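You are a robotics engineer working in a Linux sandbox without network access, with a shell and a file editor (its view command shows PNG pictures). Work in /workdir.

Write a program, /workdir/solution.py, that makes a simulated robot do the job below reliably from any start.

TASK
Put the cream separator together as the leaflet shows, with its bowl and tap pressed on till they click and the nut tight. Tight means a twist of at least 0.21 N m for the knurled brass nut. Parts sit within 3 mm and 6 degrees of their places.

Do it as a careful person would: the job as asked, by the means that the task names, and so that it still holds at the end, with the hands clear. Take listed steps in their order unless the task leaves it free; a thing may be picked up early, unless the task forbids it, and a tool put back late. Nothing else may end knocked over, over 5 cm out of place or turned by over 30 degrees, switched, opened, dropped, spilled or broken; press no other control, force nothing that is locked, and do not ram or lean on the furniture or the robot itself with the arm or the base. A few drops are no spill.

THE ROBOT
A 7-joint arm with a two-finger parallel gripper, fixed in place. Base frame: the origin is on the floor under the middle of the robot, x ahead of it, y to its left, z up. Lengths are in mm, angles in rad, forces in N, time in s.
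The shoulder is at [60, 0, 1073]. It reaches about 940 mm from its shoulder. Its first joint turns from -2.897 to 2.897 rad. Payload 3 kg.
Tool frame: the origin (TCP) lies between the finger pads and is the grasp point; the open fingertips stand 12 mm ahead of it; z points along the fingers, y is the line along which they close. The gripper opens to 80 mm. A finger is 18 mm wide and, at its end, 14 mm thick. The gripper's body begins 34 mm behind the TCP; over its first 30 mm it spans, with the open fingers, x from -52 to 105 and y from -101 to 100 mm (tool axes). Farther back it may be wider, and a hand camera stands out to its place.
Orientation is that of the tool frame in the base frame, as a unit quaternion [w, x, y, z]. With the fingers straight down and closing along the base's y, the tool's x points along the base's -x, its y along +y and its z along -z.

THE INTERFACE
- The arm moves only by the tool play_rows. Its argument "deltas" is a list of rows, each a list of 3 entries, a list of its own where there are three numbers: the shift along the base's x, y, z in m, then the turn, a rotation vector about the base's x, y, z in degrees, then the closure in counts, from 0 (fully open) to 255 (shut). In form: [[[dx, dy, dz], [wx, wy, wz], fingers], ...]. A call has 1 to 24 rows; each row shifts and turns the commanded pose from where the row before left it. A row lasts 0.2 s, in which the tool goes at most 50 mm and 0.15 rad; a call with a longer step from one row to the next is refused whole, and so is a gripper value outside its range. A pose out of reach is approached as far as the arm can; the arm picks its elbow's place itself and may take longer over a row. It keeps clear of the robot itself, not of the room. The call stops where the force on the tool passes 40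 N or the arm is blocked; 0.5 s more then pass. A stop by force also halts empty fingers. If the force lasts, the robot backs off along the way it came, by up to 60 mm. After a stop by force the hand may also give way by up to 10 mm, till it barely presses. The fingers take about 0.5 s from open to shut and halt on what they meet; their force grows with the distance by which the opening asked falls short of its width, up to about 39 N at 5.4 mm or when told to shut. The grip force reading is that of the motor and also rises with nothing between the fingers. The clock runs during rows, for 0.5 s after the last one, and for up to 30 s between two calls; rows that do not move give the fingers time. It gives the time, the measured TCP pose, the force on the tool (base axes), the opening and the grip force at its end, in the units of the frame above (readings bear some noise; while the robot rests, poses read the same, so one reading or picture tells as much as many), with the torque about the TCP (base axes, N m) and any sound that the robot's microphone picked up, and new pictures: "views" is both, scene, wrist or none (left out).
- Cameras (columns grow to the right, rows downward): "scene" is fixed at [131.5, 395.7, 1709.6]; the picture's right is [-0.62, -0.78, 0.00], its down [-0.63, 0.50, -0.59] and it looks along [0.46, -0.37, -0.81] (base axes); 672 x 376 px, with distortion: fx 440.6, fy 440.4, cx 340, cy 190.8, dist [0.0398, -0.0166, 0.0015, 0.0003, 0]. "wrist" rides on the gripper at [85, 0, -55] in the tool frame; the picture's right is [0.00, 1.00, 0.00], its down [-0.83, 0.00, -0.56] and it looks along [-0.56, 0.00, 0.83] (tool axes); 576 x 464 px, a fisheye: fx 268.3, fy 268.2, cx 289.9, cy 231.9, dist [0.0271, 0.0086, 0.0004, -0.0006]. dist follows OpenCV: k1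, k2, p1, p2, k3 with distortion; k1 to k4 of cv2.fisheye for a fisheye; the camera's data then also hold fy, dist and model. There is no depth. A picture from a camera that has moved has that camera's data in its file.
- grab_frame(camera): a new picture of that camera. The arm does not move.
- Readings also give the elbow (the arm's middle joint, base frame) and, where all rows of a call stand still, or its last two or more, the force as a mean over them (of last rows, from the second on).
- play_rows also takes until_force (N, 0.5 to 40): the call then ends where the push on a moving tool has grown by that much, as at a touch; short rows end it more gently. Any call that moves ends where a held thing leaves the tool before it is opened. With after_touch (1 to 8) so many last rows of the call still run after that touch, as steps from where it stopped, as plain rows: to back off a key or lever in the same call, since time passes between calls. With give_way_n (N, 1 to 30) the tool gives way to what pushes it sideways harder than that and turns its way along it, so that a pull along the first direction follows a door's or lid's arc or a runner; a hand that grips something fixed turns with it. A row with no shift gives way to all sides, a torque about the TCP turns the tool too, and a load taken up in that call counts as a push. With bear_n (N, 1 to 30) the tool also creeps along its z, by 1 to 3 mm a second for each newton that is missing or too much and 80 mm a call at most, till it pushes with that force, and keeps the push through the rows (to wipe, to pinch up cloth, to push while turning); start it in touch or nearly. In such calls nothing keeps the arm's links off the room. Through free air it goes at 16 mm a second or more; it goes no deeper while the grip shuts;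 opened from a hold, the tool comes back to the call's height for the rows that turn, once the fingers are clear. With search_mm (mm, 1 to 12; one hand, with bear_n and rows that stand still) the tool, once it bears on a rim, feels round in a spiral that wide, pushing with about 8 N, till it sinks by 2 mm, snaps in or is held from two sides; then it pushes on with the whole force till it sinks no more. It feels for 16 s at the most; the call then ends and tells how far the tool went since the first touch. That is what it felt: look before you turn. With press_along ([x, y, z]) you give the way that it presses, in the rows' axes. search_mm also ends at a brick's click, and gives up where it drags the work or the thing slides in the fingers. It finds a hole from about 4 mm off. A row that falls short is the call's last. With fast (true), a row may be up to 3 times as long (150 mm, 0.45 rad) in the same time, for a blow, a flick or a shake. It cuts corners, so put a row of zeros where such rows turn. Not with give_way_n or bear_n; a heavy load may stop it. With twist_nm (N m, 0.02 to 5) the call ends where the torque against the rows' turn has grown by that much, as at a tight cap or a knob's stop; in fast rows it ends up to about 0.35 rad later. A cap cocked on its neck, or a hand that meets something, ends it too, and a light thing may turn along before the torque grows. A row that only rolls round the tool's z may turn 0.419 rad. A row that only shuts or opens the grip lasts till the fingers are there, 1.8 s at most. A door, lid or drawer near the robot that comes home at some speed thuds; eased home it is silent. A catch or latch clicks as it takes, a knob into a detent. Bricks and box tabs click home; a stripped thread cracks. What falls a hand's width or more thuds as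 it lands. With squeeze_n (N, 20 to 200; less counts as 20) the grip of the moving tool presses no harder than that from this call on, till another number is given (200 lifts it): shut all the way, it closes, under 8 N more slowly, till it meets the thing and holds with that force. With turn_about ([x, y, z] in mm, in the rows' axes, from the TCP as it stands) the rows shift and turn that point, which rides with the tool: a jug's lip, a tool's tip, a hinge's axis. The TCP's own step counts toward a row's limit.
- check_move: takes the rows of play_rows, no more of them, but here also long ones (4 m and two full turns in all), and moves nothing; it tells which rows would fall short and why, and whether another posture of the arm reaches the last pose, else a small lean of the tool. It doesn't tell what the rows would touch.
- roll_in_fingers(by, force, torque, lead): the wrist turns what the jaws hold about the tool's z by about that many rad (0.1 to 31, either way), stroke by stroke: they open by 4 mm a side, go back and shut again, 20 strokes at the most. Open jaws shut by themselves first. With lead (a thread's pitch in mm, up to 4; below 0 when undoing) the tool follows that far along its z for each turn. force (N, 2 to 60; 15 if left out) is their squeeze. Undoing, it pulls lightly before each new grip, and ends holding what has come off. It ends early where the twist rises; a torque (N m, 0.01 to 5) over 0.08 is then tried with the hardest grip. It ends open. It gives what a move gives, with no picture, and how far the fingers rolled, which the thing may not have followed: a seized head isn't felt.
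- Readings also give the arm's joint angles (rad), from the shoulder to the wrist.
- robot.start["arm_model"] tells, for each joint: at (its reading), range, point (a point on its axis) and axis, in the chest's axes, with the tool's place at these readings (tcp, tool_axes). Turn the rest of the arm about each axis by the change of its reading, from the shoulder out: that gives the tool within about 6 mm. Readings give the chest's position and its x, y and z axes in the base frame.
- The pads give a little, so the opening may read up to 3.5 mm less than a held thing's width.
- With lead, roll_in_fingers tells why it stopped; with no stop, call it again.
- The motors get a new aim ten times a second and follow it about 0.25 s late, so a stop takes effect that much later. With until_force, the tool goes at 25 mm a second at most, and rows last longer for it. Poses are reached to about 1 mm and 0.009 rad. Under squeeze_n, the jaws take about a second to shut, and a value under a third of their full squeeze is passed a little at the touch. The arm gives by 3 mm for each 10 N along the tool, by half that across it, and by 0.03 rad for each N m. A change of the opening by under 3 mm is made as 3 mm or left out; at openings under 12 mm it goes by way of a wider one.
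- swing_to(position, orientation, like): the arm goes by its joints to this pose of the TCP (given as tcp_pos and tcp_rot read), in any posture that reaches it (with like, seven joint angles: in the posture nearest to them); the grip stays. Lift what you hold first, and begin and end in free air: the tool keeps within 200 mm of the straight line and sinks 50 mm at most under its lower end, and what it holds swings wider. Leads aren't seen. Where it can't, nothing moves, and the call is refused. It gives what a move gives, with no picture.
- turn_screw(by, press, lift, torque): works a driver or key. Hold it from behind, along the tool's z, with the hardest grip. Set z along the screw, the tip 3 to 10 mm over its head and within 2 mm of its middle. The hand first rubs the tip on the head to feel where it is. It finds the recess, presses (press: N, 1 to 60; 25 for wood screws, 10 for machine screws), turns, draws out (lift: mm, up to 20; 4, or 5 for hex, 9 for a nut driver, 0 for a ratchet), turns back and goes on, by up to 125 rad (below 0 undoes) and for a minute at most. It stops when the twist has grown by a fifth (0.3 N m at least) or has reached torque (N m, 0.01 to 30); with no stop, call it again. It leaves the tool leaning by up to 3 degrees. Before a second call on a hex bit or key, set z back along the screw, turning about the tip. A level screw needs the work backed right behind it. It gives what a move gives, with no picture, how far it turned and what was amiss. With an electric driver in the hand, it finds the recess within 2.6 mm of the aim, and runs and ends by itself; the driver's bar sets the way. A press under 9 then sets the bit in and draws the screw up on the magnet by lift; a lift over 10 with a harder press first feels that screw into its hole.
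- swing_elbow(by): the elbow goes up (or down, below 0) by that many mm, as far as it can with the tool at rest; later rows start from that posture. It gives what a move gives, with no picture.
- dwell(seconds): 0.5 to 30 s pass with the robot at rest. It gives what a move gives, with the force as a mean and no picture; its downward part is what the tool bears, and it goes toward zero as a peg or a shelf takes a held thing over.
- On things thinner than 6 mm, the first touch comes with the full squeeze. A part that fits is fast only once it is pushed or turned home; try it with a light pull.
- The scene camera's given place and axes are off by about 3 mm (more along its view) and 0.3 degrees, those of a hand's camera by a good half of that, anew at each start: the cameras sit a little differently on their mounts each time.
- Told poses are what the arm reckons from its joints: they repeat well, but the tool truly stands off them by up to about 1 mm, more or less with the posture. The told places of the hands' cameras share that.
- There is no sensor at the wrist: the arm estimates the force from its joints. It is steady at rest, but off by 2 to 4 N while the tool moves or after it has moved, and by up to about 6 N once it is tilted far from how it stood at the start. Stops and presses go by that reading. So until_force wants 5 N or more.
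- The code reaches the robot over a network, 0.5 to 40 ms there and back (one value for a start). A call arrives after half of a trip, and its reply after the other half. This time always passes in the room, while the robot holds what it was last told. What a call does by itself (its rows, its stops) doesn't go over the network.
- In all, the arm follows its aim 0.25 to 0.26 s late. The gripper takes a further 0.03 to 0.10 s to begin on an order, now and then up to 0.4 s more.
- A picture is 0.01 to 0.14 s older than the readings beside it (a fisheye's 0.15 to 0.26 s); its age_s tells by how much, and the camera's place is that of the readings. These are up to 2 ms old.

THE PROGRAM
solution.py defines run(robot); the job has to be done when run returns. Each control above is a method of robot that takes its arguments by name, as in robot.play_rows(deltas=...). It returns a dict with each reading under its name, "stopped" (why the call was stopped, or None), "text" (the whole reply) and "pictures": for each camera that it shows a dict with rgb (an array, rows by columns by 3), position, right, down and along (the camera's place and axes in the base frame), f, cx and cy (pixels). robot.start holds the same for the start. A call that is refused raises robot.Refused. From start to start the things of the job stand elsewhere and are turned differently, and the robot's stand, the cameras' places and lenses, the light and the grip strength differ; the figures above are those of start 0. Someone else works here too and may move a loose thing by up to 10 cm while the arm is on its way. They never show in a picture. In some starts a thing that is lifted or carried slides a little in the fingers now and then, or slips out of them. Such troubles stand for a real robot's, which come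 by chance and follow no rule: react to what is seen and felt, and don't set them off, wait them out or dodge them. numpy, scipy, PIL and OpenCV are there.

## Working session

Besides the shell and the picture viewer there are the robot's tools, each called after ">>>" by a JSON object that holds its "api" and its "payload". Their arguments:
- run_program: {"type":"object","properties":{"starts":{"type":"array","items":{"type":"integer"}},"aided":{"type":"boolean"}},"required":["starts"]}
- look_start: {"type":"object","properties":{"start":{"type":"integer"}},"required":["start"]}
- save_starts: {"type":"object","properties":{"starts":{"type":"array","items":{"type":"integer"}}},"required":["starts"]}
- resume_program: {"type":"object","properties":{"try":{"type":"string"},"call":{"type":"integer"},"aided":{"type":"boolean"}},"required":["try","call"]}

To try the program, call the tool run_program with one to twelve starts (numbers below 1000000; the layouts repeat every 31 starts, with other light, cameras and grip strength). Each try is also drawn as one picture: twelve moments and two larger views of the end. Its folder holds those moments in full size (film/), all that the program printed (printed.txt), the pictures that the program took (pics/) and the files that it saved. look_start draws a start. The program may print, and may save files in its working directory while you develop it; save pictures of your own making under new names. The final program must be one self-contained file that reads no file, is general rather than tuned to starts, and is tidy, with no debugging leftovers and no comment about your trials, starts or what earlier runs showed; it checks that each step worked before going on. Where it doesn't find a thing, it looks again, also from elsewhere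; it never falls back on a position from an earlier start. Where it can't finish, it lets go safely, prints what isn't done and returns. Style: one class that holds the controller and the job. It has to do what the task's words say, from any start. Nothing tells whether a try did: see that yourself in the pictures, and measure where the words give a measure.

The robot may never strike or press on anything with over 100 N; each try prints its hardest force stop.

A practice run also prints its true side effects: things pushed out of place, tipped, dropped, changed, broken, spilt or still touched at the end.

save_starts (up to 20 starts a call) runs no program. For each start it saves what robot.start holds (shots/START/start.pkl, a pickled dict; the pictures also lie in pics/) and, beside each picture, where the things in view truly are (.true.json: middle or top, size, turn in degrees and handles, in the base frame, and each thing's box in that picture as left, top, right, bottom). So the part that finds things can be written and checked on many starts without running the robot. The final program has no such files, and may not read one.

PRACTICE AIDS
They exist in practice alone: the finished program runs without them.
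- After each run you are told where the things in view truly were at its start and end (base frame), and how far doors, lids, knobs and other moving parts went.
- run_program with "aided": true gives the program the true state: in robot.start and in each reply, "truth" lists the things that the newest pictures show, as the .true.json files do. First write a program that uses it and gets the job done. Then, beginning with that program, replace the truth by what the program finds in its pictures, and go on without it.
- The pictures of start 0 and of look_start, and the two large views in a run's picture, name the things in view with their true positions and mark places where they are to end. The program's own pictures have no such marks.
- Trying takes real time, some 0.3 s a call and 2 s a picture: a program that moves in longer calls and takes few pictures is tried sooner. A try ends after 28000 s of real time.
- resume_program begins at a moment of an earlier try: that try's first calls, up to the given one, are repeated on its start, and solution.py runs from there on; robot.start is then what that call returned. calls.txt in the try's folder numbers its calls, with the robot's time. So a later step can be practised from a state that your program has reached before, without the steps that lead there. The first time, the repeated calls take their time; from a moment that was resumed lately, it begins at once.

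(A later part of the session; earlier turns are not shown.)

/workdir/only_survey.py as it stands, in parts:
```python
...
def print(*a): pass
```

View /workdir/tmp/a.png

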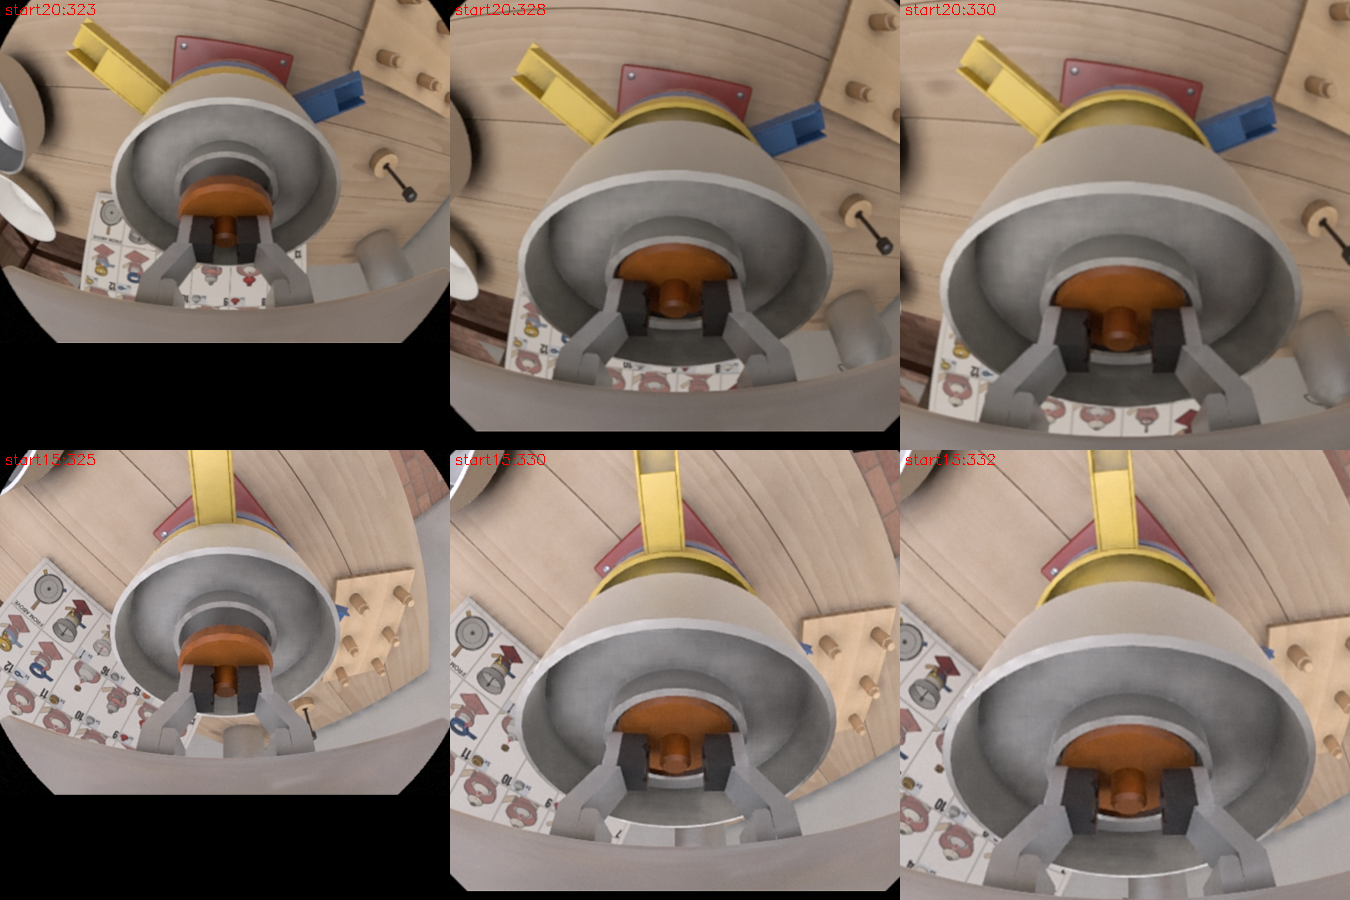

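```bash
cd /workdir && sed -n '/install blue/,$p' runs/020_start23/log.txt | grep -v "^   [0-9].*play_1 " | cut -c1-150 | grep -v "grasp\|held" | head -120
```

```text
install blue spout
pick blue spout
   260 573.9 swing [602.4, 80.8, 966.0] F[-0.1, 0.0, -1.0] Tz-0.05 w9.6 g0 q[0.18, 0.13, -0.04, 2.19, 0.01, 0.82, 0.66] 
   261 575.3 play_4 [602.9, 81.6, 812.6] F[1.9, 0.4, -1.3] Tz0.00 w9.6 g0 q[0.15, 0.45, 0.0, 2.21, 0.0, 0.48, 0.67] 
 fit ['blue spout']  n262 0.90 at [631.9 132.7 740. ] d [-0.3  0.2  0. ] rot [0. 0. 0.] tilt 0.0
 fit ['blue spout']  n262 0.93 at [631.9 132.8 740. ] d [0. 0. 0.] rot [0.  0.  1.3] tilt 0.0
take blue spout
   264 579.2 play_9 [602.0, 82.4, 771.6] F[1.5, 0.9, 0.0] Tz-0.05 w9.6 g0 q[0.16, 0.55, -0.0, 2.19, 0.0, 0.4, 0.68] 
   266 581.2 play_3 [601.2, 82.1, 812.3] F[1.0, 0.6, -2.4] Tz-0.03 w0.2 g44 q[0.16, 0.44, -0.01, 2.22, 0.0, 0.48, 0.69] 
seat blue spout
   268 583.7 play_5 [601.5, 82.8, 999.5] F[2.1, -0.7, -2.9] Tz-0.09 w0.2 g44 q[0.16, 0.08, -0.01, 2.16, -0.0, 0.9, 0.69] 
   269 585.9 swing [671.1, 380.3, 999.4] F[1.9, 2.0, -1.2] Tz0.06 w0.2 g44 q[0.54, 0.61, 0.02, 1.37, 0.0, 1.18, -0.41] 
lower blue spout
   271 589.6 play_8 [671.5, 380.8, 911.4] F[1.6, 0.2, -1.1] Tz0.04 w0.2 g44 q[0.54, 0.71, 0.02, 1.44, 0.0, 1.01, -0.42] 
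   274 592.9 play_6 [672.3, 380.8, 893.5] F[-1.2, 0.2, 2.6] Tz0.03 w0.2 g44 q[0.53, 0.74, 0.03, 1.44, -0.0, 0.98, -0.42] 
release blue spout
   276 595.2 play_3 [671.9, 380.5, 930.5] F[-0.2, 0.8, -0.3] Tz-0.02 w10.4 g0 q[0.53, 0.69, 0.03, 1.43, -0.0, 1.04, -0.42] 
 fit ['blue spout']  n277 0.77 at [622.6 411.2 862.4] d [0.5 0.2 0.4] rot [ 0.3 -0.2  1. ] tilt 0.3
install yellow spout
pick yellow spout
   280 602.0 swing [724.1, -87.8, 959.9] F[0.3, 0.1, -2.3] Tz0.01 w10.4 g0 q[-0.12, 0.48, -0.02, 1.69, 0.01, 0.97, 0.9] 
   281 603.4 play_4 [723.7, -87.0, 812.3] F[-0.2, 1.4, -2.8] Tz0.01 w10.4 g0 q[-0.11, 0.71, -0.02, 1.72, 0.02, 0.7, 0.91] 
 fit ['yellow spout']  n282 0.89 at [775.8 -58.  740. ] d [ 0.9 -0.2  0. ] rot [0. 0. 0.] tilt 0.0
 fit ['yellow spout']  n282 0.88 at [775.9 -58.1 740. ] d [ 0. -0.  0.] rot [ 0.   0.  -1.5] tilt 0.0
take yellow spout
   284 607.4 play_9 [725.0, -88.2, 769.4] F[0.4, 0.8, -1.1] Tz0.06 w10.4 g0 q[-0.11, 0.8, -0.02, 1.69, 0.03, 0.65, 0.89] 
   286 609.8 play_3 [724.4, -88.4, 812.5] F[1.7, 0.1, -2.8] Tz-0.05 w2.2 g44 q[-0.11, 0.72, -0.03, 1.72, 0.03, 0.71, 0.89] 
seat yellow spout
   288 612.4 play_5 [724.5, -87.7, 996.3] F[1.4, -0.4, -2.6] Tz-0.13 w2.2 g44 q[-0.09, 0.44, -0.04, 1.66, 0.02, 1.05, 0.9] 
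   289 618.1 swing [600.0, 465.1, 997.2] F[-0.8, -0.5, -2.5] Tz-0.04 w1.8 g44 q[0.68, 0.58, 0.04, 1.44, -0.03, 1.13, -2.79] 
lower yellow spout
   291 620.7 play_4 [600.0, 465.1, 937.0] F[1.5, 1.4, -0.2] Tz0.00 w1.8 g44 q[0.67, 0.64, 0.05, 1.49, -0.04, 1.01, -2.78] 
   296 626.5 play_8 [602.6, 465.9, 912.1] F[0.1, 1.2, -0.1] Tz0.01 w1.8 g44 q[0.67, 0.69, 0.04, 1.48, -0.04, 0.98, -2.7] stopped in row 8: touch
release yellow spout
   298 628.5 play_3 [602.6, 466.2, 955.2] F[1.7, -0.4, 0.5] Tz0.01 w9.6 g0 q[0.67, 0.63, 0.06, 1.45, -0.05, 1.06, -2.7] 
 fit ['yellow spout']  n299 0.84 at [622.1 410.9 882.4] d [ 0.1 -0.1  0.4] rot [ 0.1 -0.   0.2] tilt 0.1
install chamber
pick chamber
   302 635.4 swing [465.7, 340.3, 985.0] F[0.6, 1.5, -1.5] Tz-0.16 w65.6 g0 q[0.74, 0.05, -0.04, 2.24, 0.0, 0.84, -0.61] 
   303 636.7 play_4 [466.1, 340.6, 833.5] F[2.7, 0.5, -0.6] Tz0.06 w65.6 g0 q[0.72, 0.36, -0.02, 2.29, 0.01, 0.49, -0.62] 
 fit ['chamber']  n304 0.92 at [465.  340.4 740. ] d [-0.9  0.1  0. ] rot [0. 0. 0.] tilt 0.0
take chamber
   305 640.6 play_12 [464.8, 340.3, 775.6] F[1.1, 0.0, -0.7] Tz0.00 w65.6 g0 q[0.71, 0.5, -0.01, 2.27, 0.0, 0.37, -0.61] 
   307 643.4 play_3 [464.0, 340.2, 833.3] F[1.2, 1.4, -0.4] Tz-0.08 w56.6 g44 q[0.7, 0.35, -0.0, 2.3, -0.0, 0.49, -0.61] 
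seat chamber
   309 645.8 play_4 [463.9, 339.9, 1003.7] F[1.0, 1.3, -3.1] Tz-0.06 w56.6 g44 q[0.69, 0.02, 0.02, 2.23, -0.0, 0.89, -0.61] 
   310 647.6 swing [622.5, 410.4, 1003.7] F[0.8, -0.3, -1.3] Tz-0.01 w56.6 g44 q[0.65, 0.52, -0.02, 1.5, 0.01, 1.12, -0.34] 
lower chamber
   312 649.3 play_2 [622.7, 410.8, 963.0] F[1.9, -0.5, -1.6] Tz0.06 w56.6 g44 q[0.65, 0.56, -0.02, 1.55, 0.01, 1.04, -0.34] 
   315 653.4 play_8 [621.5, 410.7, 937.5] F[0.6, 0.7, 1.0] Tz0.00 w56.6 g44 q[0.65, 0.59, -0.02, 1.57, 0.0, 0.98, -0.33] stopped in row 8: touch
release chamber
   317 655.5 play_3 [621.1, 410.4, 995.3] F[-0.1, 0.8, -0.2] Tz0.03 w66.6 g0 q[0.64, 0.52, -0.01, 1.52, 0.0, 1.1, -0.32] 
 fit ['chamber']  n318 0.90 at [621.8 410.8 902. ] d [-0.2 -0.2 -0. ] rot [ 0.1 -0.1 -0. ] tilt 0.1
install float
pick float
   320 670.5 swing [707.3, 41.6, 994.7] F[2.1, 0.8, -2.4] Tz-0.07 w22.4 g0 q[0.07, 0.38, -0.01, 1.76, 0.01, 1.01, -0.2] 
   321 672.1 play_5 [707.9, 42.4, 809.7] F[0.7, 0.3, -0.3] Tz-0.06 w22.4 g0 q[0.07, 0.67, -0.0, 1.81, 0.0, 0.66, -0.2] 
 fit ['float']  n322 0.74 at [707.5  43.5 740. ] d [-0.1  1.3  0. ] rot [0. 0. 0.] tilt 0.0
take float
   324 676.2 play_10 [707.6, 43.5, 763.0] F[2.2, 0.5, -1.8] Tz0.10 w22.4 g0 q[0.07, 0.77, -0.0, 1.78, 0.0, 0.6, -0.2] 
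   326 678.5 play_3 [707.3, 43.7, 808.4] F[1.0, 0.9, 0.4] Tz0.08 w10.4 g44 q[0.07, 0.67, -0.0, 1.81, 0.0, 0.66, -0.2] 
seat float
   328 681.1 play_5 [706.8, 43.8, 1020.3] F[0.9, 1.5, -0.9] Tz-0.11 w10.6 g44 q[0.07, 0.35, 0.0, 1.73, 0.0, 1.07, -0.2] 
   329 682.8 swing [621.9, 412.1, 1020.3] F[0.9, 0.9, -1.5] Tz0.07 w10.6 g44 q[0.62, 0.51, 0.02, 1.48, -0.01, 1.16, -0.41] 
lower float
   331 685.1 play_3 [621.9, 411.4, 966.0] F[0.7, 1.3, 0.5] Tz0.08 w10.6 g44 q[0.61, 0.56, 0.02, 1.55, -0.02, 1.04, -0.4] 
   334 688.4 play_6 [622.9, 411.5, 946.4] F[0.5, 0.2, 4.3] Tz0.08 w10.6 g45 q[0.61, 0.58, 0.02, 1.56, -0.02, 1.0, -0.41] 
release float
   336 690.9 play_3 [622.7, 411.0, 988.3] F[1.6, -0.6, -2.2] Tz-0.08 w21.6 g0 q[0.61, 0.53, 0.03, 1.52, -0.02, 1.09, -0.41] 
 fit ['float']  n337 0.79 at [622.5 411.6 924. ] d [ 0.6  0.8 -0. ] rot [ 0.1 -0.2 -0. ] tilt 0.2
install tank
pick tank
   340 696.3 swing [839.0, 182.6, 1018.9] F[1.6, 0.4, -0.5] Tz-0.06 w29.6 g0 q[0.21, 0.9, 0.04, 0.85, -0.06, 1.29, -1.31] 
   341 697.8 play_4 [845.2, 184.6, 878.3] F[0.2, 0.7, 0.1] Tz0.06 w29.6 g0 q[0.21, 1.04, 0.05, 0.96, -0.07, 1.04, -1.3] 
 fit ['tank']  n342 0.89 at [937.1 184.7 740. ] d [-1.5  0.3  0. ] rot [0. 0. 0.] tilt 0.0
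take tank
   344 702.7 play_14 [843.7, 184.9, 812.1] F[1.3, -0.4, -0.3] Tz0.05 w29.6 g0 q[0.21, 1.15, 0.05, 0.94, -0.08, 0.96, -1.3] 
   346 706.1 play_4 [843.8, 185.4, 878.4] F[0.4, 0.9, -3.3] Tz-0.03 w3.6 g43 q[0.24, 1.04, 0.0, 0.96, -0.04, 1.04, -1.32] 
seat tank
   348 709.0 play_5 [825.2, 182.2, 1069.9] F[1.6, 1.2, -3.6] Tz-0.07 w3.6 g44 q[0.23, 0.82, 0.02, 0.86, -0.04, 1.36, -1.32] 
   349 711.5 swing [529.5, 428.6, 1069.7] F[1.0, -0.9, -4.2] Tz-0.04 w3.6 g44 q[0.66, 0.16, 0.12, 1.94, -0.22, 0.83, -0.52] 
lower tank
   356 719.1 play_6 [531.0, 428.8, 1023.7] F[-0.9, 0.3, 0.1] Tz-0.07 w3.4 g44 q[0.71, 0.2, 0.04, 2.02, -0.21, 0.68, -0.55] stopped in row 6: touch
   357 720.3 play_3 [531.0, 429.2, 1022.9] F[0.7, 1.9, 2.4] Tz0.09 w3.4 g45 q[0.71, 0.2, 0.05, 2.01, -0.19, 0.68, -0.56] stopped in row 3: touch
   358 721.5 play_2 [531.5, 427.4, 1034.3] F[1.5, 1.0, -4.6] Tz-0.05 w3.4 g44 q[0.69, 0.19, 0.06, 1.99, -0.14, 0.73, -0.6] 
   365 728.1 play_6 [528.1, 431.1, 1040.4] F[2.1, 0.0, -2.5] Tz0.02 w3.4 g45 q[0.68, 0.21, 0.08, 1.92, -0.11, 0.85, -0.67] stopped in row 6: touch
   366 729.2 play_2 [527.8, 431.1, 1039.7] F[1.3, 0.3, -3.1] Tz-0.10 w3.4 g44 q[0.69, 0.21, 0.08, 1.93, -0.12, 0.83, -0.66] stopped in row 2: touch
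   368 737.1 play_4 [528.6, 428.6, 1032.2] F[0.5, -0.6, -4.6] Tz-0.07 w3.2 g44 q[0.72, 0.18, 0.04, 2.04, -0.31, 0.66, -0.51] 
release tank
   370 739.4 play_4 [528.5, 428.2, 1098.9] F[0.4, -1.3, -0.3] Tz-0.15 w30.2 g0 q[0.72, 0.1, 0.06, 1.96, -0.26, 0.81, -0.56] 
 fit ['tank']  n371 0.22 at [621.8 409.6 941.8] d [-0.2 -1.4 -0.2] rot [ 1.2 -1.1 -0. ] tilt 1.6
 fit ['tank']  n373 0.89 at [632.9 412.3 945.9] d [10.8  1.3  3.9] rot [ 2.9 -7.5 -0. ] tilt 8.0
 fit ['tank']  n374 0.89 at [632.9 412.3 945.8] d [10.8  1.3  3.8] rot [ 2.9 -7.6 -0. ] tilt 8.1
!! seat: LookupError("the tank doesn't sit as it should")
mend tank
   377 745.6 play_3 [528.5, 429.9, 1099.4] F[0.8, 0.5, -0.7] Tz-0.04 w30.2 g0 q[0.68, 0.16, 0.08, 1.84, -0.08, 0.98, -0.7] 
 fit ['tank']  n378 0.22 at [622.3 409.8 942.2] d [ 0.3 -1.2  0.2] rot [ 1.2 -0.8 -0. ] tilt 1.4
 fit ['tank']  n380 0.83 at [633.3 412.6 945.8] d [11.3  1.5  3.8] rot [ 2.4 -6.6 -0. ] tilt 7.0
 fit ['tank']  n381 0.92 at [633.  412.3 945.8] d [10.9  1.2  3.8] rot [ 2.9 -7.6 -0. ] tilt 8.1
take tank
   382 750.0 play_2 [528.2, 426.9, 1091.6] F[-0.5, 0.4, -0.7] Tz-0.02 w30.2 g0 q[0.68, 0.1, 0.08, 1.98, -0.17, 0.77, -0.63] 
   383 753.5 play_14 [528.7, 426.9, 1025.9] F[1.5, -0.2, -0.9] Tz0.08 w30.2 g0 q[0.68, 0.18, 0.08, 2.06, -0.2, 0.62, -0.6] 
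   385 755.9 play_4 [528.2, 427.0, 1091.0] F[0.9, -0.2, -4.1] Tz-0.06 w3.6 g44 q[0.67, 0.1, 0.09, 1.98, -0.17, 0.77, -0.63] 
seat tank
   387 758.1 swing [533.1, 446.6, 1089.8] F[1.4, -0.6, -4.8] Tz-0.04 w3.6 g45 q[0.7, 0.22, 0.09, 1.78, -0.14, 0.99, -0.45] 
lower tank
   392 764.0 play_6 [533.4, 447.2, 1040.3] F[-0.1, 1.3, -1.4] Tz0.01 w3.4 g44 q[0.75, 0.26, 0.03, 1.84, -0.14, 0.89, -0.44] stopped in row 6: touch
   393 765.2 play_3 [533.4, 447.2, 1040.1] F[1.5, 0.1, -2.6] Tz-0.04 w3.4 g44 q[0.75, 0.26, 0.04, 1.84, -0.14, 0.89, -0.44] stopped in row 3: touch
   394 766.3 play_2 [533.6, 446.6, 1051.7] F[1.1, -0.5, -5.0] Tz-0.07 w3.4 g44 q[0.74, 0.25, 0.04, 1.83, -0.14, 0.92, -0.45] 
   397 769.8 play_6 [533.3, 447.4, 1040.5] F[1.6, -0.7, -2.2] Tz0.05 w3.4 g44 q[0.74, 0.26, 0.04, 1.85, -0.13, 0.88, -0.45] stopped in row 6: touch
   398 770.9 play_2 [533.8, 447.2, 1040.3] F[0.9, 1.3, -2.9] Tz-0.11 w3.4 g44 q[0.74, 0.26, 0.04, 1.85, -0.13, 0.88, -0.46] stopped in row 2: touch
release tank
   402 778.9 play_4 [533.8, 449.3, 1098.2] F[0.6, -2.1, 0.7] Tz0.10 w30.4 g0 q[0.73, 0.22, 0.05, 1.76, -0.14, 1.02, -0.46] 
 fit ['tank']  n403 0.85 at [624.7 410.  942.6] d [ 2.7 -1.   0.6] rot [-0. -0. -0.] tilt 0.0
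install tap
pick tap
   405 783.7 swing [383.1, 735.0, 1099.1] F[3.5, 2.3, -2.3] Tz0.08 w38.2 g0 q[1.15, 0.81, -0.01, 0.84, 0.03, 1.29, -0.16] 
   406 785.4 play_5 [387.3, 744.5, 896.7] F[1.9, 2.2, -1.4] Tz0.10 w38.2 g0 q[1.14, 0.96, 0.02, 1.09, 0.02, 0.88, -0.17] 
 fit ['tap']  n407 0.73 at [386.2 743.3 740. ] d [-0.9 -0.3  0. ] rot [0. 0. 0.] tilt 0.0
take tap
```

```bash
cd /workdir && sed -n '/install tank/,/install tap/p' runs/020_start23/log.txt | cut -c1-200 | sed -n 12,100p | sed 's/ q\[[^]]*\]//'; RAW=1 Z=2.2 SZ=450 C=3 python3 vf.py 020_start23:337,347,353,355,371,403
```

```text
   343 699.4 play_1 [843.9, 185.1, 878.0] F[0.4, -0.4, -1.6] Tz-0.03 w29.6 g0 
   344 702.7 play_14 [843.7, 184.9, 812.1] F[1.3, -0.4, -0.3] Tz0.05 w29.6 g0 
   345 703.6 play_1 [843.8, 185.3, 812.6] F[-0.2, 1.6, -1.2] Tz0.13 w4.4 g44 
   346 706.1 play_4 [843.8, 185.4, 878.4] F[0.4, 0.9, -3.3] Tz-0.03 w3.6 g43 
   347 706.8 play_1 [843.9, 185.4, 878.5] F[0.4, 0.8, -3.2] Tz-0.03 w3.6 g44 
 fit ['tank'] held n347 0.15 at [938.1 190.6 810.1] d [ 6.3 -1.3  4.7] rot [-1.8  0.3  3.5] tilt 1.6
 fit ['tank'] held n347 0.42 at [925.9 173.6 794.2] d [-10.7  10.9 -11.2] rot [ 8.3  5.4 -1.9] tilt 10.3
seat tank
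   348 709.0 play_5 [825.2, 182.2, 1069.9] F[1.6, 1.2, -3.6] Tz-0.07 w3.6 g44 
   349 711.5 swing [529.5, 428.6, 1069.7] F[1.0, -0.9, -4.2] Tz-0.04 w3.6 g44 
   350 712.2 play_1 [530.2, 428.7, 1040.0] F[1.6, -0.7, -2.9] Tz-0.05 w3.6 g44 
lower tank
   351 713.9 play_1 [530.0, 428.6, 1032.1] F[-0.4, -0.4, -1.3] Tz0.12 w3.6 g44 
   352 714.6 play_1 [529.9, 428.6, 1032.0] F[-0.4, -0.3, -1.4] Tz0.14 w3.6 g44 
 fit ['tank'] held n352 0.54 at [621.  407.5 959. ] d [-3.7  0.8 -1.5] rot [-0.5  1.3 -1.2] tilt 1.6
 fit ['tank'] held n352 0.58 at [625.8 403.2 951.8] d [-7.2 -4.6 -8.7] rot [-5.5 -1.6 -5.1] tilt 5.7
   353 715.5 play_1 [530.7, 427.7, 1032.7] F[2.1, 1.1, -4.4] Tz-0.07 w3.4 g44 
   354 716.3 play_1 [530.8, 427.8, 1032.9] F[2.3, 0.8, -4.6] Tz-0.09 w3.4 g44 
 fit ['tank'] held n354 0.54 at [622.  409.6 958.3] d [-1.1 -0.5 -0.3] rot [-0.6  0.6 -0.2] tilt 0.5
 fit ['tank'] held n354 0.59 at [626.4 408.8 952.3] d [-1.3 -4.9 -6.3] rot [-4.  -1.6 -1.9] tilt 4.3
   355 717.2 play_1 [531.4, 428.7, 1035.4] F[0.5, -0.5, -3.1] Tz-0.02 w3.4 g44 
   356 719.1 play_6 [531.0, 428.8, 1023.7] F[-0.9, 0.3, 0.1] Tz-0.07 w3.4 g44 stopped in row 6: touch
   357 720.3 play_3 [531.0, 429.2, 1022.9] F[0.7, 1.9, 2.4] Tz0.09 w3.4 g45 stopped in row 3: touch
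   358 721.5 play_2 [531.5, 427.4, 1034.3] F[1.5, 1.0, -4.6] Tz-0.05 w3.4 g44 
   359 722.2 play_1 [531.5, 427.5, 1034.5] F[1.4, 0.7, -4.6] Tz-0.07 w3.4 g44 
 fit ['tank'] held n359 0.52 at [620.1 408.7 956. ] d [-1.6 -0.1 -0.8] rot [-0.   0.  -0.8] tilt 1.5
 fit ['tank'] held n359 0.56 at [619.8 408.5 956.4] d [-1.8  0.2 -0.4] rot [ 0.1  0.4 -0.7] tilt 1.6
   360 723.1 play_1 [530.8, 428.3, 1035.4] F[0.8, -0.2, -3.7] Tz-0.08 w3.4 g44 
   361 723.8 play_1 [530.9, 428.4, 1035.5] F[0.7, 0.0, -3.6] Tz-0.08 w3.4 g44 
 fit ['tank'] held n361 0.57 at [620.9 404.  957.9] d [-6.8 -0.  -1.4] rot [-0.6 -0.7 -4.1] tilt 1.0
 fit ['tank'] held n361 0.81 at [631.1 409.  950.7] d [-0.5 -9.5 -8.6] rot [-4.6 -2.6 -1.6] tilt 5.4
   362 724.8 play_1 [529.7, 430.7, 1052.1] F[1.7, 0.9, -3.9] Tz-0.11 w3.4 g44 
   363 725.5 play_1 [529.7, 430.8, 1052.1] F[1.6, 0.7, -3.7] Tz-0.11 w3.4 g44 
 fit ['tank'] held n363 0.80 at [622.8 411.  959.3] d [ 0.5  0.1 -0.6] rot [ 0.3 -0.2  0.1] tilt 0.2
 fit ['tank'] held n363 0.80 at [622.9 411.  959.2] d [ 0.5  0.1 -0.6] rot [ 0.3 -0.3  0.2] tilt 0.2
   364 726.5 play_1 [528.2, 430.7, 1053.1] F[1.5, -0.2, -4.5] Tz0.00 w3.4 g44 
   365 728.1 play_6 [528.1, 431.1, 1040.4] F[2.1, 0.0, -2.5] Tz0.02 w3.4 g45 stopped in row 6: touch
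   366 729.2 play_2 [527.8, 431.1, 1039.7] F[1.3, 0.3, -3.1] Tz-0.10 w3.4 g44 stopped in row 2: touch
   367 735.7 play_1 [528.4, 428.1, 1017.6] F[0.8, -1.5, -2.4] Tz0.03 w3.2 g44 the tool went since the first touch: [1.1, -3.1, -21.9]; stopped in row 1: i
   368 737.1 play_4 [528.6, 428.6, 1032.2] F[0.5, -0.6, -4.6] Tz-0.07 w3.2 g44 
release tank
   369 738.1 play_1 [528.9, 428.8, 1032.7] F[1.3, -1.3, -0.8] Tz0.00 w30.2 g0 
   370 739.4 play_4 [528.5, 428.2, 1098.9] F[0.4, -1.3, -0.3] Tz-0.15 w30.2 g0 
   371 740.1 play_1 [528.4, 428.3, 1098.5] F[0.5, -1.4, -0.2] Tz-0.14 w30.2 g0 
 fit ['tank']  n371 0.22 at [621.8 409.6 941.8] d [-0.2 -1.4 -0.2] rot [ 1.2 -1.1 -0. ] tilt 1.6
   372 741.0 play_1 [528.5, 428.3, 1123.7] F[0.4, -1.6, -1.1] Tz-0.10 w30.2 g0 
   373 741.8 play_1 [528.5, 428.4, 1123.6] F[0.4, -1.5, -0.9] Tz-0.09 w30.2 g0 
 fit ['tank']  n373 0.89 at [632.9 412.3 945.9] d [10.8  1.3  3.9] rot [ 2.9 -7.5 -0. ] tilt 8.0
   374 742.6 play_1 [528.5, 428.4, 1123.6] F[0.5, -1.5, -0.9] Tz-0.09 w30.2 g0 
 fit ['tank']  n374 0.89 at [632.9 412.3 945.8] d [10.8  1.3  3.8] rot [ 2.9 -7.6 -0. ] tilt 8.1
!! seat: LookupError("the tank doesn't sit as it should")
   375 743.7 play_1 [528.7, 428.3, 1153.1] F[2.9, 1.6, -0.6] Tz-0.15 w30.2 g0 
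   376 744.4 play_1 [528.6, 428.4, 1153.0] F[2.9, 1.6, -0.7] Tz-0.14 w30.2 g0 
mend tank
   377 745.6 play_3 [528.5, 429.9, 1099.4] F[0.8, 0.5, -0.7] Tz-0.04 w30.2 g0 
   378 746.3 play_1 [528.6, 429.9, 1099.5] F[0.9, 0.6, -1.2] Tz-0.02 w30.2 g0 
 fit ['tank']  n378 0.22 at [622.3 409.8 942.2] d [ 0.3 -1.2  0.2] rot [ 1.2 -0.8 -0. ] tilt 1.4
   379 747.3 play_1 [528.5, 430.1, 1124.8] F[1.6, 0.7, -1.3] Tz-0.02 w30.2 g0 
   380 748.1 play_1 [528.5, 430.1, 1124.4] F[1.7, 0.7, -1.4] Tz-0.02 w30.2 g0 
 fit ['tank']  n380 0.83 at [633.3 412.6 945.8] d [11.3  1.5  3.8] rot [ 2.4 -6.6 -0. ] tilt 7.0
   381 749.0 play_1 [528.5, 430.1, 1124.4] F[1.6, 0.7, -1.4] Tz-0.02 w30.2 g0 
 fit ['tank']  n381 0.92 at [633.  412.3 945.8] d [10.9  1.2  3.8] rot [ 2.9 -7.6 -0. ] tilt 8.1
take tank
   382 750.0 play_2 [528.2, 426.9, 1091.6] F[-0.5, 0.4, -0.7] Tz-0.02 w30.2 g0 
   383 753.5 play_14 [528.7, 426.9, 1025.9] F[1.5, -0.2, -0.9] Tz0.08 w30.2 g0 
   384 754.4 play_1 [528.6, 426.7, 1025.6] F[1.9, -0.6, -0.8] Tz0.04 w3.4 g44 
   385 755.9 play_4 [528.2, 427.0, 1091.0] F[0.9, -0.2, -4.1] Tz-0.06 w3.6 g44 
   386 756.6 play_1 [528.0, 427.2, 1090.9] F[0.5, -0.2, -4.0] Tz-0.08 w3.6 g44 
 fit ['tank'] held n386 0.78 at [ 632.5  413.6 1009.4] d [ 1.1  0.2 -2. ] rot [ 0.9 -0.1  0.6] tilt 7.5
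 fit ['tank'] held n386 0.79 at [ 632.2  413.5 1009.5] d [ 1.   0.4 -2. ] rot [ 0.7 -0.3  0.3] tilt 7.8
seat tank
   387 758.1 swing [533.1, 446.6, 1089.8] F[1.4, -0.6, -4.8] Tz-0.04 w3.6 g45 
   388 759.0 play_1 [533.3, 446.5, 1060.2] F[1.5, -0.2, -5.0] Tz-0.05 w3.6 g44 
lower tank
   389 760.6 play_1 [533.4, 447.0, 1052.9] F[2.4, -1.0, -4.4] Tz0.02 w3.6 g44 
   390 761.4 play_1 [533.4, 446.9, 1052.8] F[2.4, -1.1, -4.3] Tz0.01 w3.6 g44 
 fit ['tank'] held n390 0.83 at [622.2 411.6 960.1] d [-0.2  0.5 -0.3] rot [ 0.  -0.3 -0.3] tilt 0.4
 fit ['tank'] held n390 0.83 at [622.2 411.6 960.1] d [-0.2  0.5 -0.3] rot [ 0.  -0.3 -0.4] tilt 0.4
   391 762.3 play_1 [533.2, 447.5, 1052.7] F[1.8, 0.7, -3.8] Tz0.08 w3.6 g44 
   392 764.0 play_6 [533.4, 447.2, 1040.3] F[-0.1, 1.3, -1.4] Tz0.01 w3.4 g44 stopped in row 6: touch
   393 765.2 play_3 [533.4, 447.2, 1040.1] F[1.5, 0.1, -2.6] Tz-0.04 w3.4 g44 stopped in row 3: touch
   394 766.3 play_2 [533.6, 446.6, 1051.7] F[1.1, -0.5, -5.0] Tz-0.07 w3.4 g44 
   395 767.0 play_1 [533.5, 446.6, 1051.6] F[1.2, -0.5, -4.9] Tz-0.07 w3.4 g44 
 fit ['tank'] held n395 0.83 at [622.4 409.8 959.6] d [-0.3 -0.7  0.7] rot [-0.5  0.3  0.1] tilt 0.6
 fit ['tank'] held n395 0.83 at [622.4 409.8 959.6] d [-0.3 -0.7  0.7] rot [-0.5  0.3  0.1] tilt 0.6
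   396 768.0 play_1 [533.5, 446.5, 1052.7] F[0.5, 0.1, -3.7] Tz-0.08 w3.4 g44 
   397 769.8 play_6 [533.3, 447.4, 1040.5] F[1.6, -0.7, -2.2] Tz0.05 w3.4 g44 stopped in row 6: touch
   398 770.9 play_2 [533.8, 447.2, 1040.3] F[0.9, 1.3, -2.9] Tz-0.11 w3.4 g44 stopped in row 2: touch
   399 775.9 play_1 [535.0, 449.1, 1034.0] F[0.9, -1.2, -2.9] Tz-0.04 w3.2 g44 the tool went since the first touch: [1.6, 1.7, -6.3]; stopped in row 1: itTraceback (most recent call last):
  File "/workdir/vf.py", line 12, in <module>
    v=getview(run,V,n);fs=[f for f in F if f['n']==n and f['kind']]
  File "/workdir/vf.py", line 6, in getview
    p=lib0.load(sorted(glob.glob('runs/%s/pics/*_wrist.png'%run),key=lambda f:int(f.split('/')[-1].split('_')[0]))[sorted(V).index(n)-len(V)]);v=make_view(p);v.rgb=p['rgb'];vars(v).update(V[n]);mask_hand(v,v.tool,v.width);return v
                                                                                                                   ~~~~~~~~~~~~~~~^^^
ValueError: 353 is not in list
```

View /workdir/tmp/a.png

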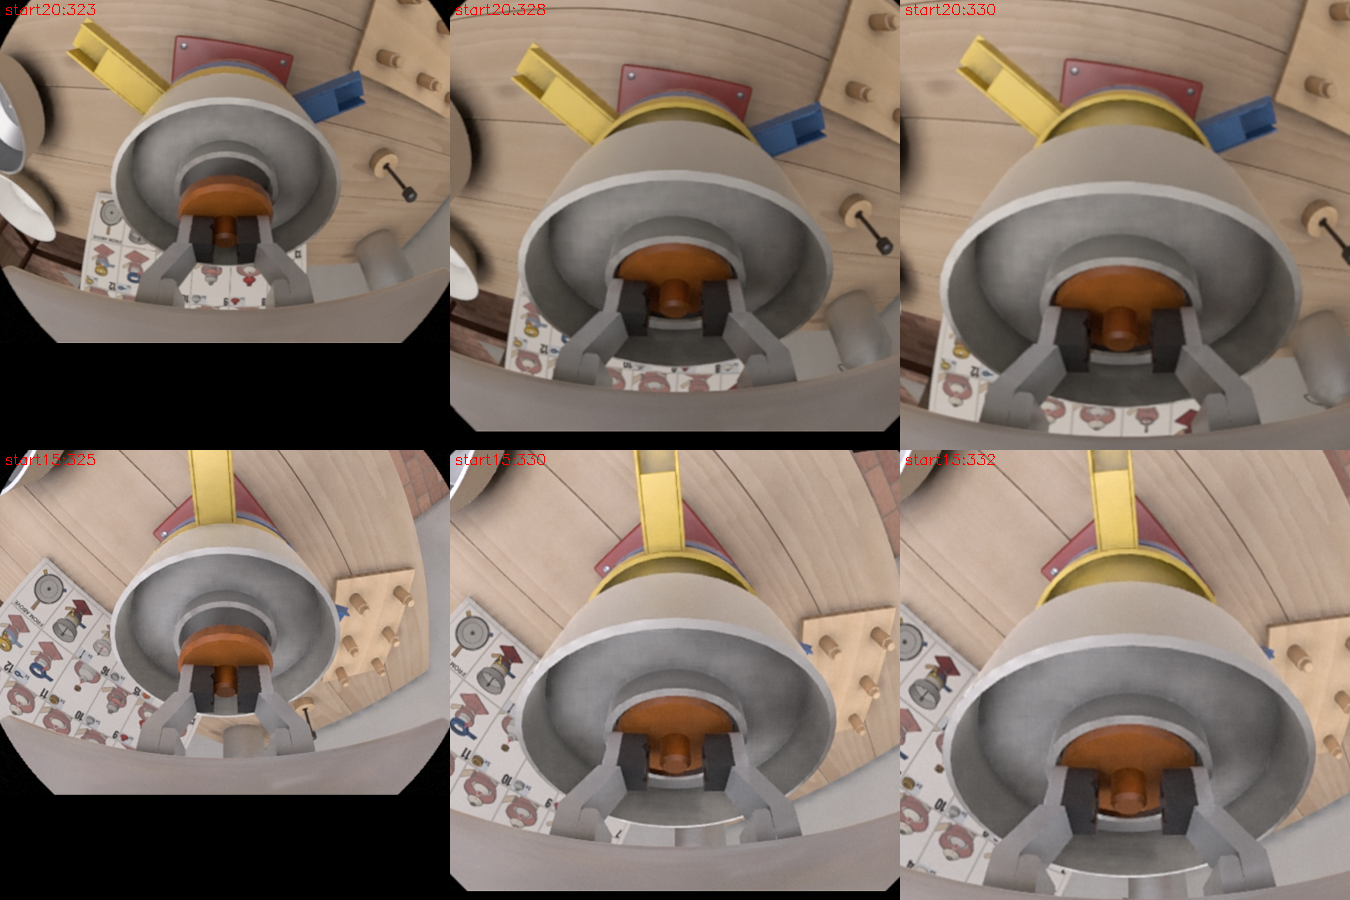

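```bash
cd /workdir && Z=1.6 SZ=450 C=3 python3 vf.py 020_start23:347,352,354,361,363,386; cat > t_st.py <<'E'
import re,glob,sys,collections,numpy as np
np.set_printoptions(suppress=True,precision=2,linewidth=200)
H=collections.defaultdict(list);S=collections.defaultdict(list)
for f in sorted(sum([glob.glob('runs/%s_start*/log.txt'%r) for r in sys.argv[1:]],[])):
    best={};prev=''
    for l in open(f):
        m=re.match(r" fit \['(.*?)'\] (held)? n(\d+) ([\d.]+) at \[(.*?)\] d \[(.*?)\] rot \[(.*?)\]",l)
        if l.startswith(('release','pick','find','install','mend','set_aside')): prev=l.split()[0]
        if not m: continue
        d=np.array(m[6].split(),float);r=np.array(m[7].split(),float)
        if m[2]: best[m[1],m[3]]=max(best.get((m[1],m[3]),(0,)),(float(m[4]),f[5:16],m[3],np.linalg.norm(d),np.linalg.norm(r)))
        elif prev=='release': S[m[1]].append((np.hypot(*d[:2]),d[2],float(m[4]),f[5:16],m[3]))
    for (k,n),v in best.items(): H[k].append(v)
for k,v in H.items():
    v.sort();print('held',k,len(v),np.percentile([x[0] for x in v],[5,25,50]),[(x[0],x[1][2:],x[2]) for x in v[:4]],'maxd %.0f maxr %.0f'%(max(x[3] for x in v),max(x[4] for x in v)))
for k,v in S.items():
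    v=sorted(x for x in v if x[2]>.45);print('sits',k,len(v),'off',np.percentile([x[0] for x in v],[50,90,100]),'z',np.percentile([x[1] for x in v],[0,50,100]),'match',np.percentile([x[2] for x in v],[0,50]))
E
python3 t_st.py 019 020
```

```text
held float 34 [0.38 0.58 0.7 ] [(0.26, '0_start24', '306'), (0.33, '0_start24', '301'), (0.41, '0_start20', '28'), (0.43, '0_start20', '24')] maxd 9 maxr 7
held base 32 [0.35 0.69 0.79] [(0.03, '0_start23', '47'), (0.03, '0_start25', '39'), (0.62, '0_start23', '63'), (0.65, '0_start20', '42')] maxd 12 maxr 7
held white disc 151 [0.65 0.68 0.7 ] [(0.62, '0_start19', '94'), (0.63, '0_start19', '55'), (0.63, '0_start23', '121'), (0.64, '9_start17', '102')] maxd 1 maxr 1
held red disc 31 [0.72 0.74 0.75] [(0.72, '0_start15', '165'), (0.72, '0_start23', '204'), (0.73, '9_start15', '150'), (0.73, '9_start17', '183')] maxd 1 maxr 2
held hood 30 [0.31 0.68 0.73] [(0.06, '0_start24', '163'), (0.06, '0_start24', '180'), (0.62, '9_start18', '163'), (0.65, '0_start19', '171')] maxd 15 maxr 12
held nut 40 [0.55 0.67 0.73] [(0.0, '9_start17', '222'), (0.03, '0_start25', '214'), (0.58, '0_start21', '189'), (0.61, '0_start19', '210')] maxd 7 maxr 1
held blue spout 28 [0.73 0.78 0.85] [(0.68, '0_start23', '272'), (0.72, '9_start13', '271'), (0.74, '9_start17', '281'), (0.76, '9_start7/', '253')] maxd 5 maxr 6
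held yellow spout 31 [0.79 0.81 0.84] [(0.13, '9_start17', '300'), (0.79, '9_start14', '246'), (0.79, '0_start14', '259'), (0.8, '9_start7/', '268')] maxd 18 maxr 11
held chamber 28 [0.68 0.72 0.74] [(0.6, '0_start25', '303'), (0.68, '9_start18', '253'), (0.68, '0_start19', '271'), (0.68, '0_start24', '286')] maxd 1 maxr 0
held tank 27 [0.57 0.67 0.7 ] [(0.42, '0_start23', '347'), (0.56, '0_start23', '359'), (0.58, '0_start23', '352'), (0.59, '0_start23', '354')] maxd 19 maxr 10
held tap 20 [0.76 0.81 0.83] [(0.36, '0_start19', '332'), (0.78, '0_start21', '313'), (0.79, '9_start17', '397'), (0.8, '0_start23', '416')] maxd 8 maxr 1
sits base 14 off [0.83 0.99 1.  ] z [-0.6  0.1  0.3] match [0.8  0.85]
sits white disc 70 off [0.36 0.61 0.81] z [-0.8 -0.   0.7] match [0.5  0.65]
sits red disc 14 off [0.42 0.56 0.58] z [-0.3 -0.   0.2] match [0.65 0.71]
sits hood 14 off [0.36 0.63 0.89] z [-0.1  0.3  0.8] match [0.79 0.81]
sits nut 13 off [0.28 0.49 0.51] z [-0.3 -0.1  0.1] match [0.67 0.83]
sits blue spout 13 off [0.5  1.06 1.2 ] z [-0.4  0.1  0.5] match [0.76 0.8 ]
sits yellow spout 13 off [0.51 0.96 1.49] z [-0.6  0.1  0.5] match [0.81 0.84]
sits chamber 13 off [0.41 0.86 1.04] z [-0.3 -0.1  0.2] match [0.82 0.88]
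sits float 10 off [0.57 0.93 1.  ] z [-0.4  0.1  0.6] match [0.58 0.8 ]
sits tank 12 off [ 1.03 10.08 10.88] z [-0.3   0.15  3.9 ] match [0.76 0.83]
sits tap 10 off [0.28 0.65 0.71] z [-0.4 -0.1  0.1] match [0.67 0.75]
```

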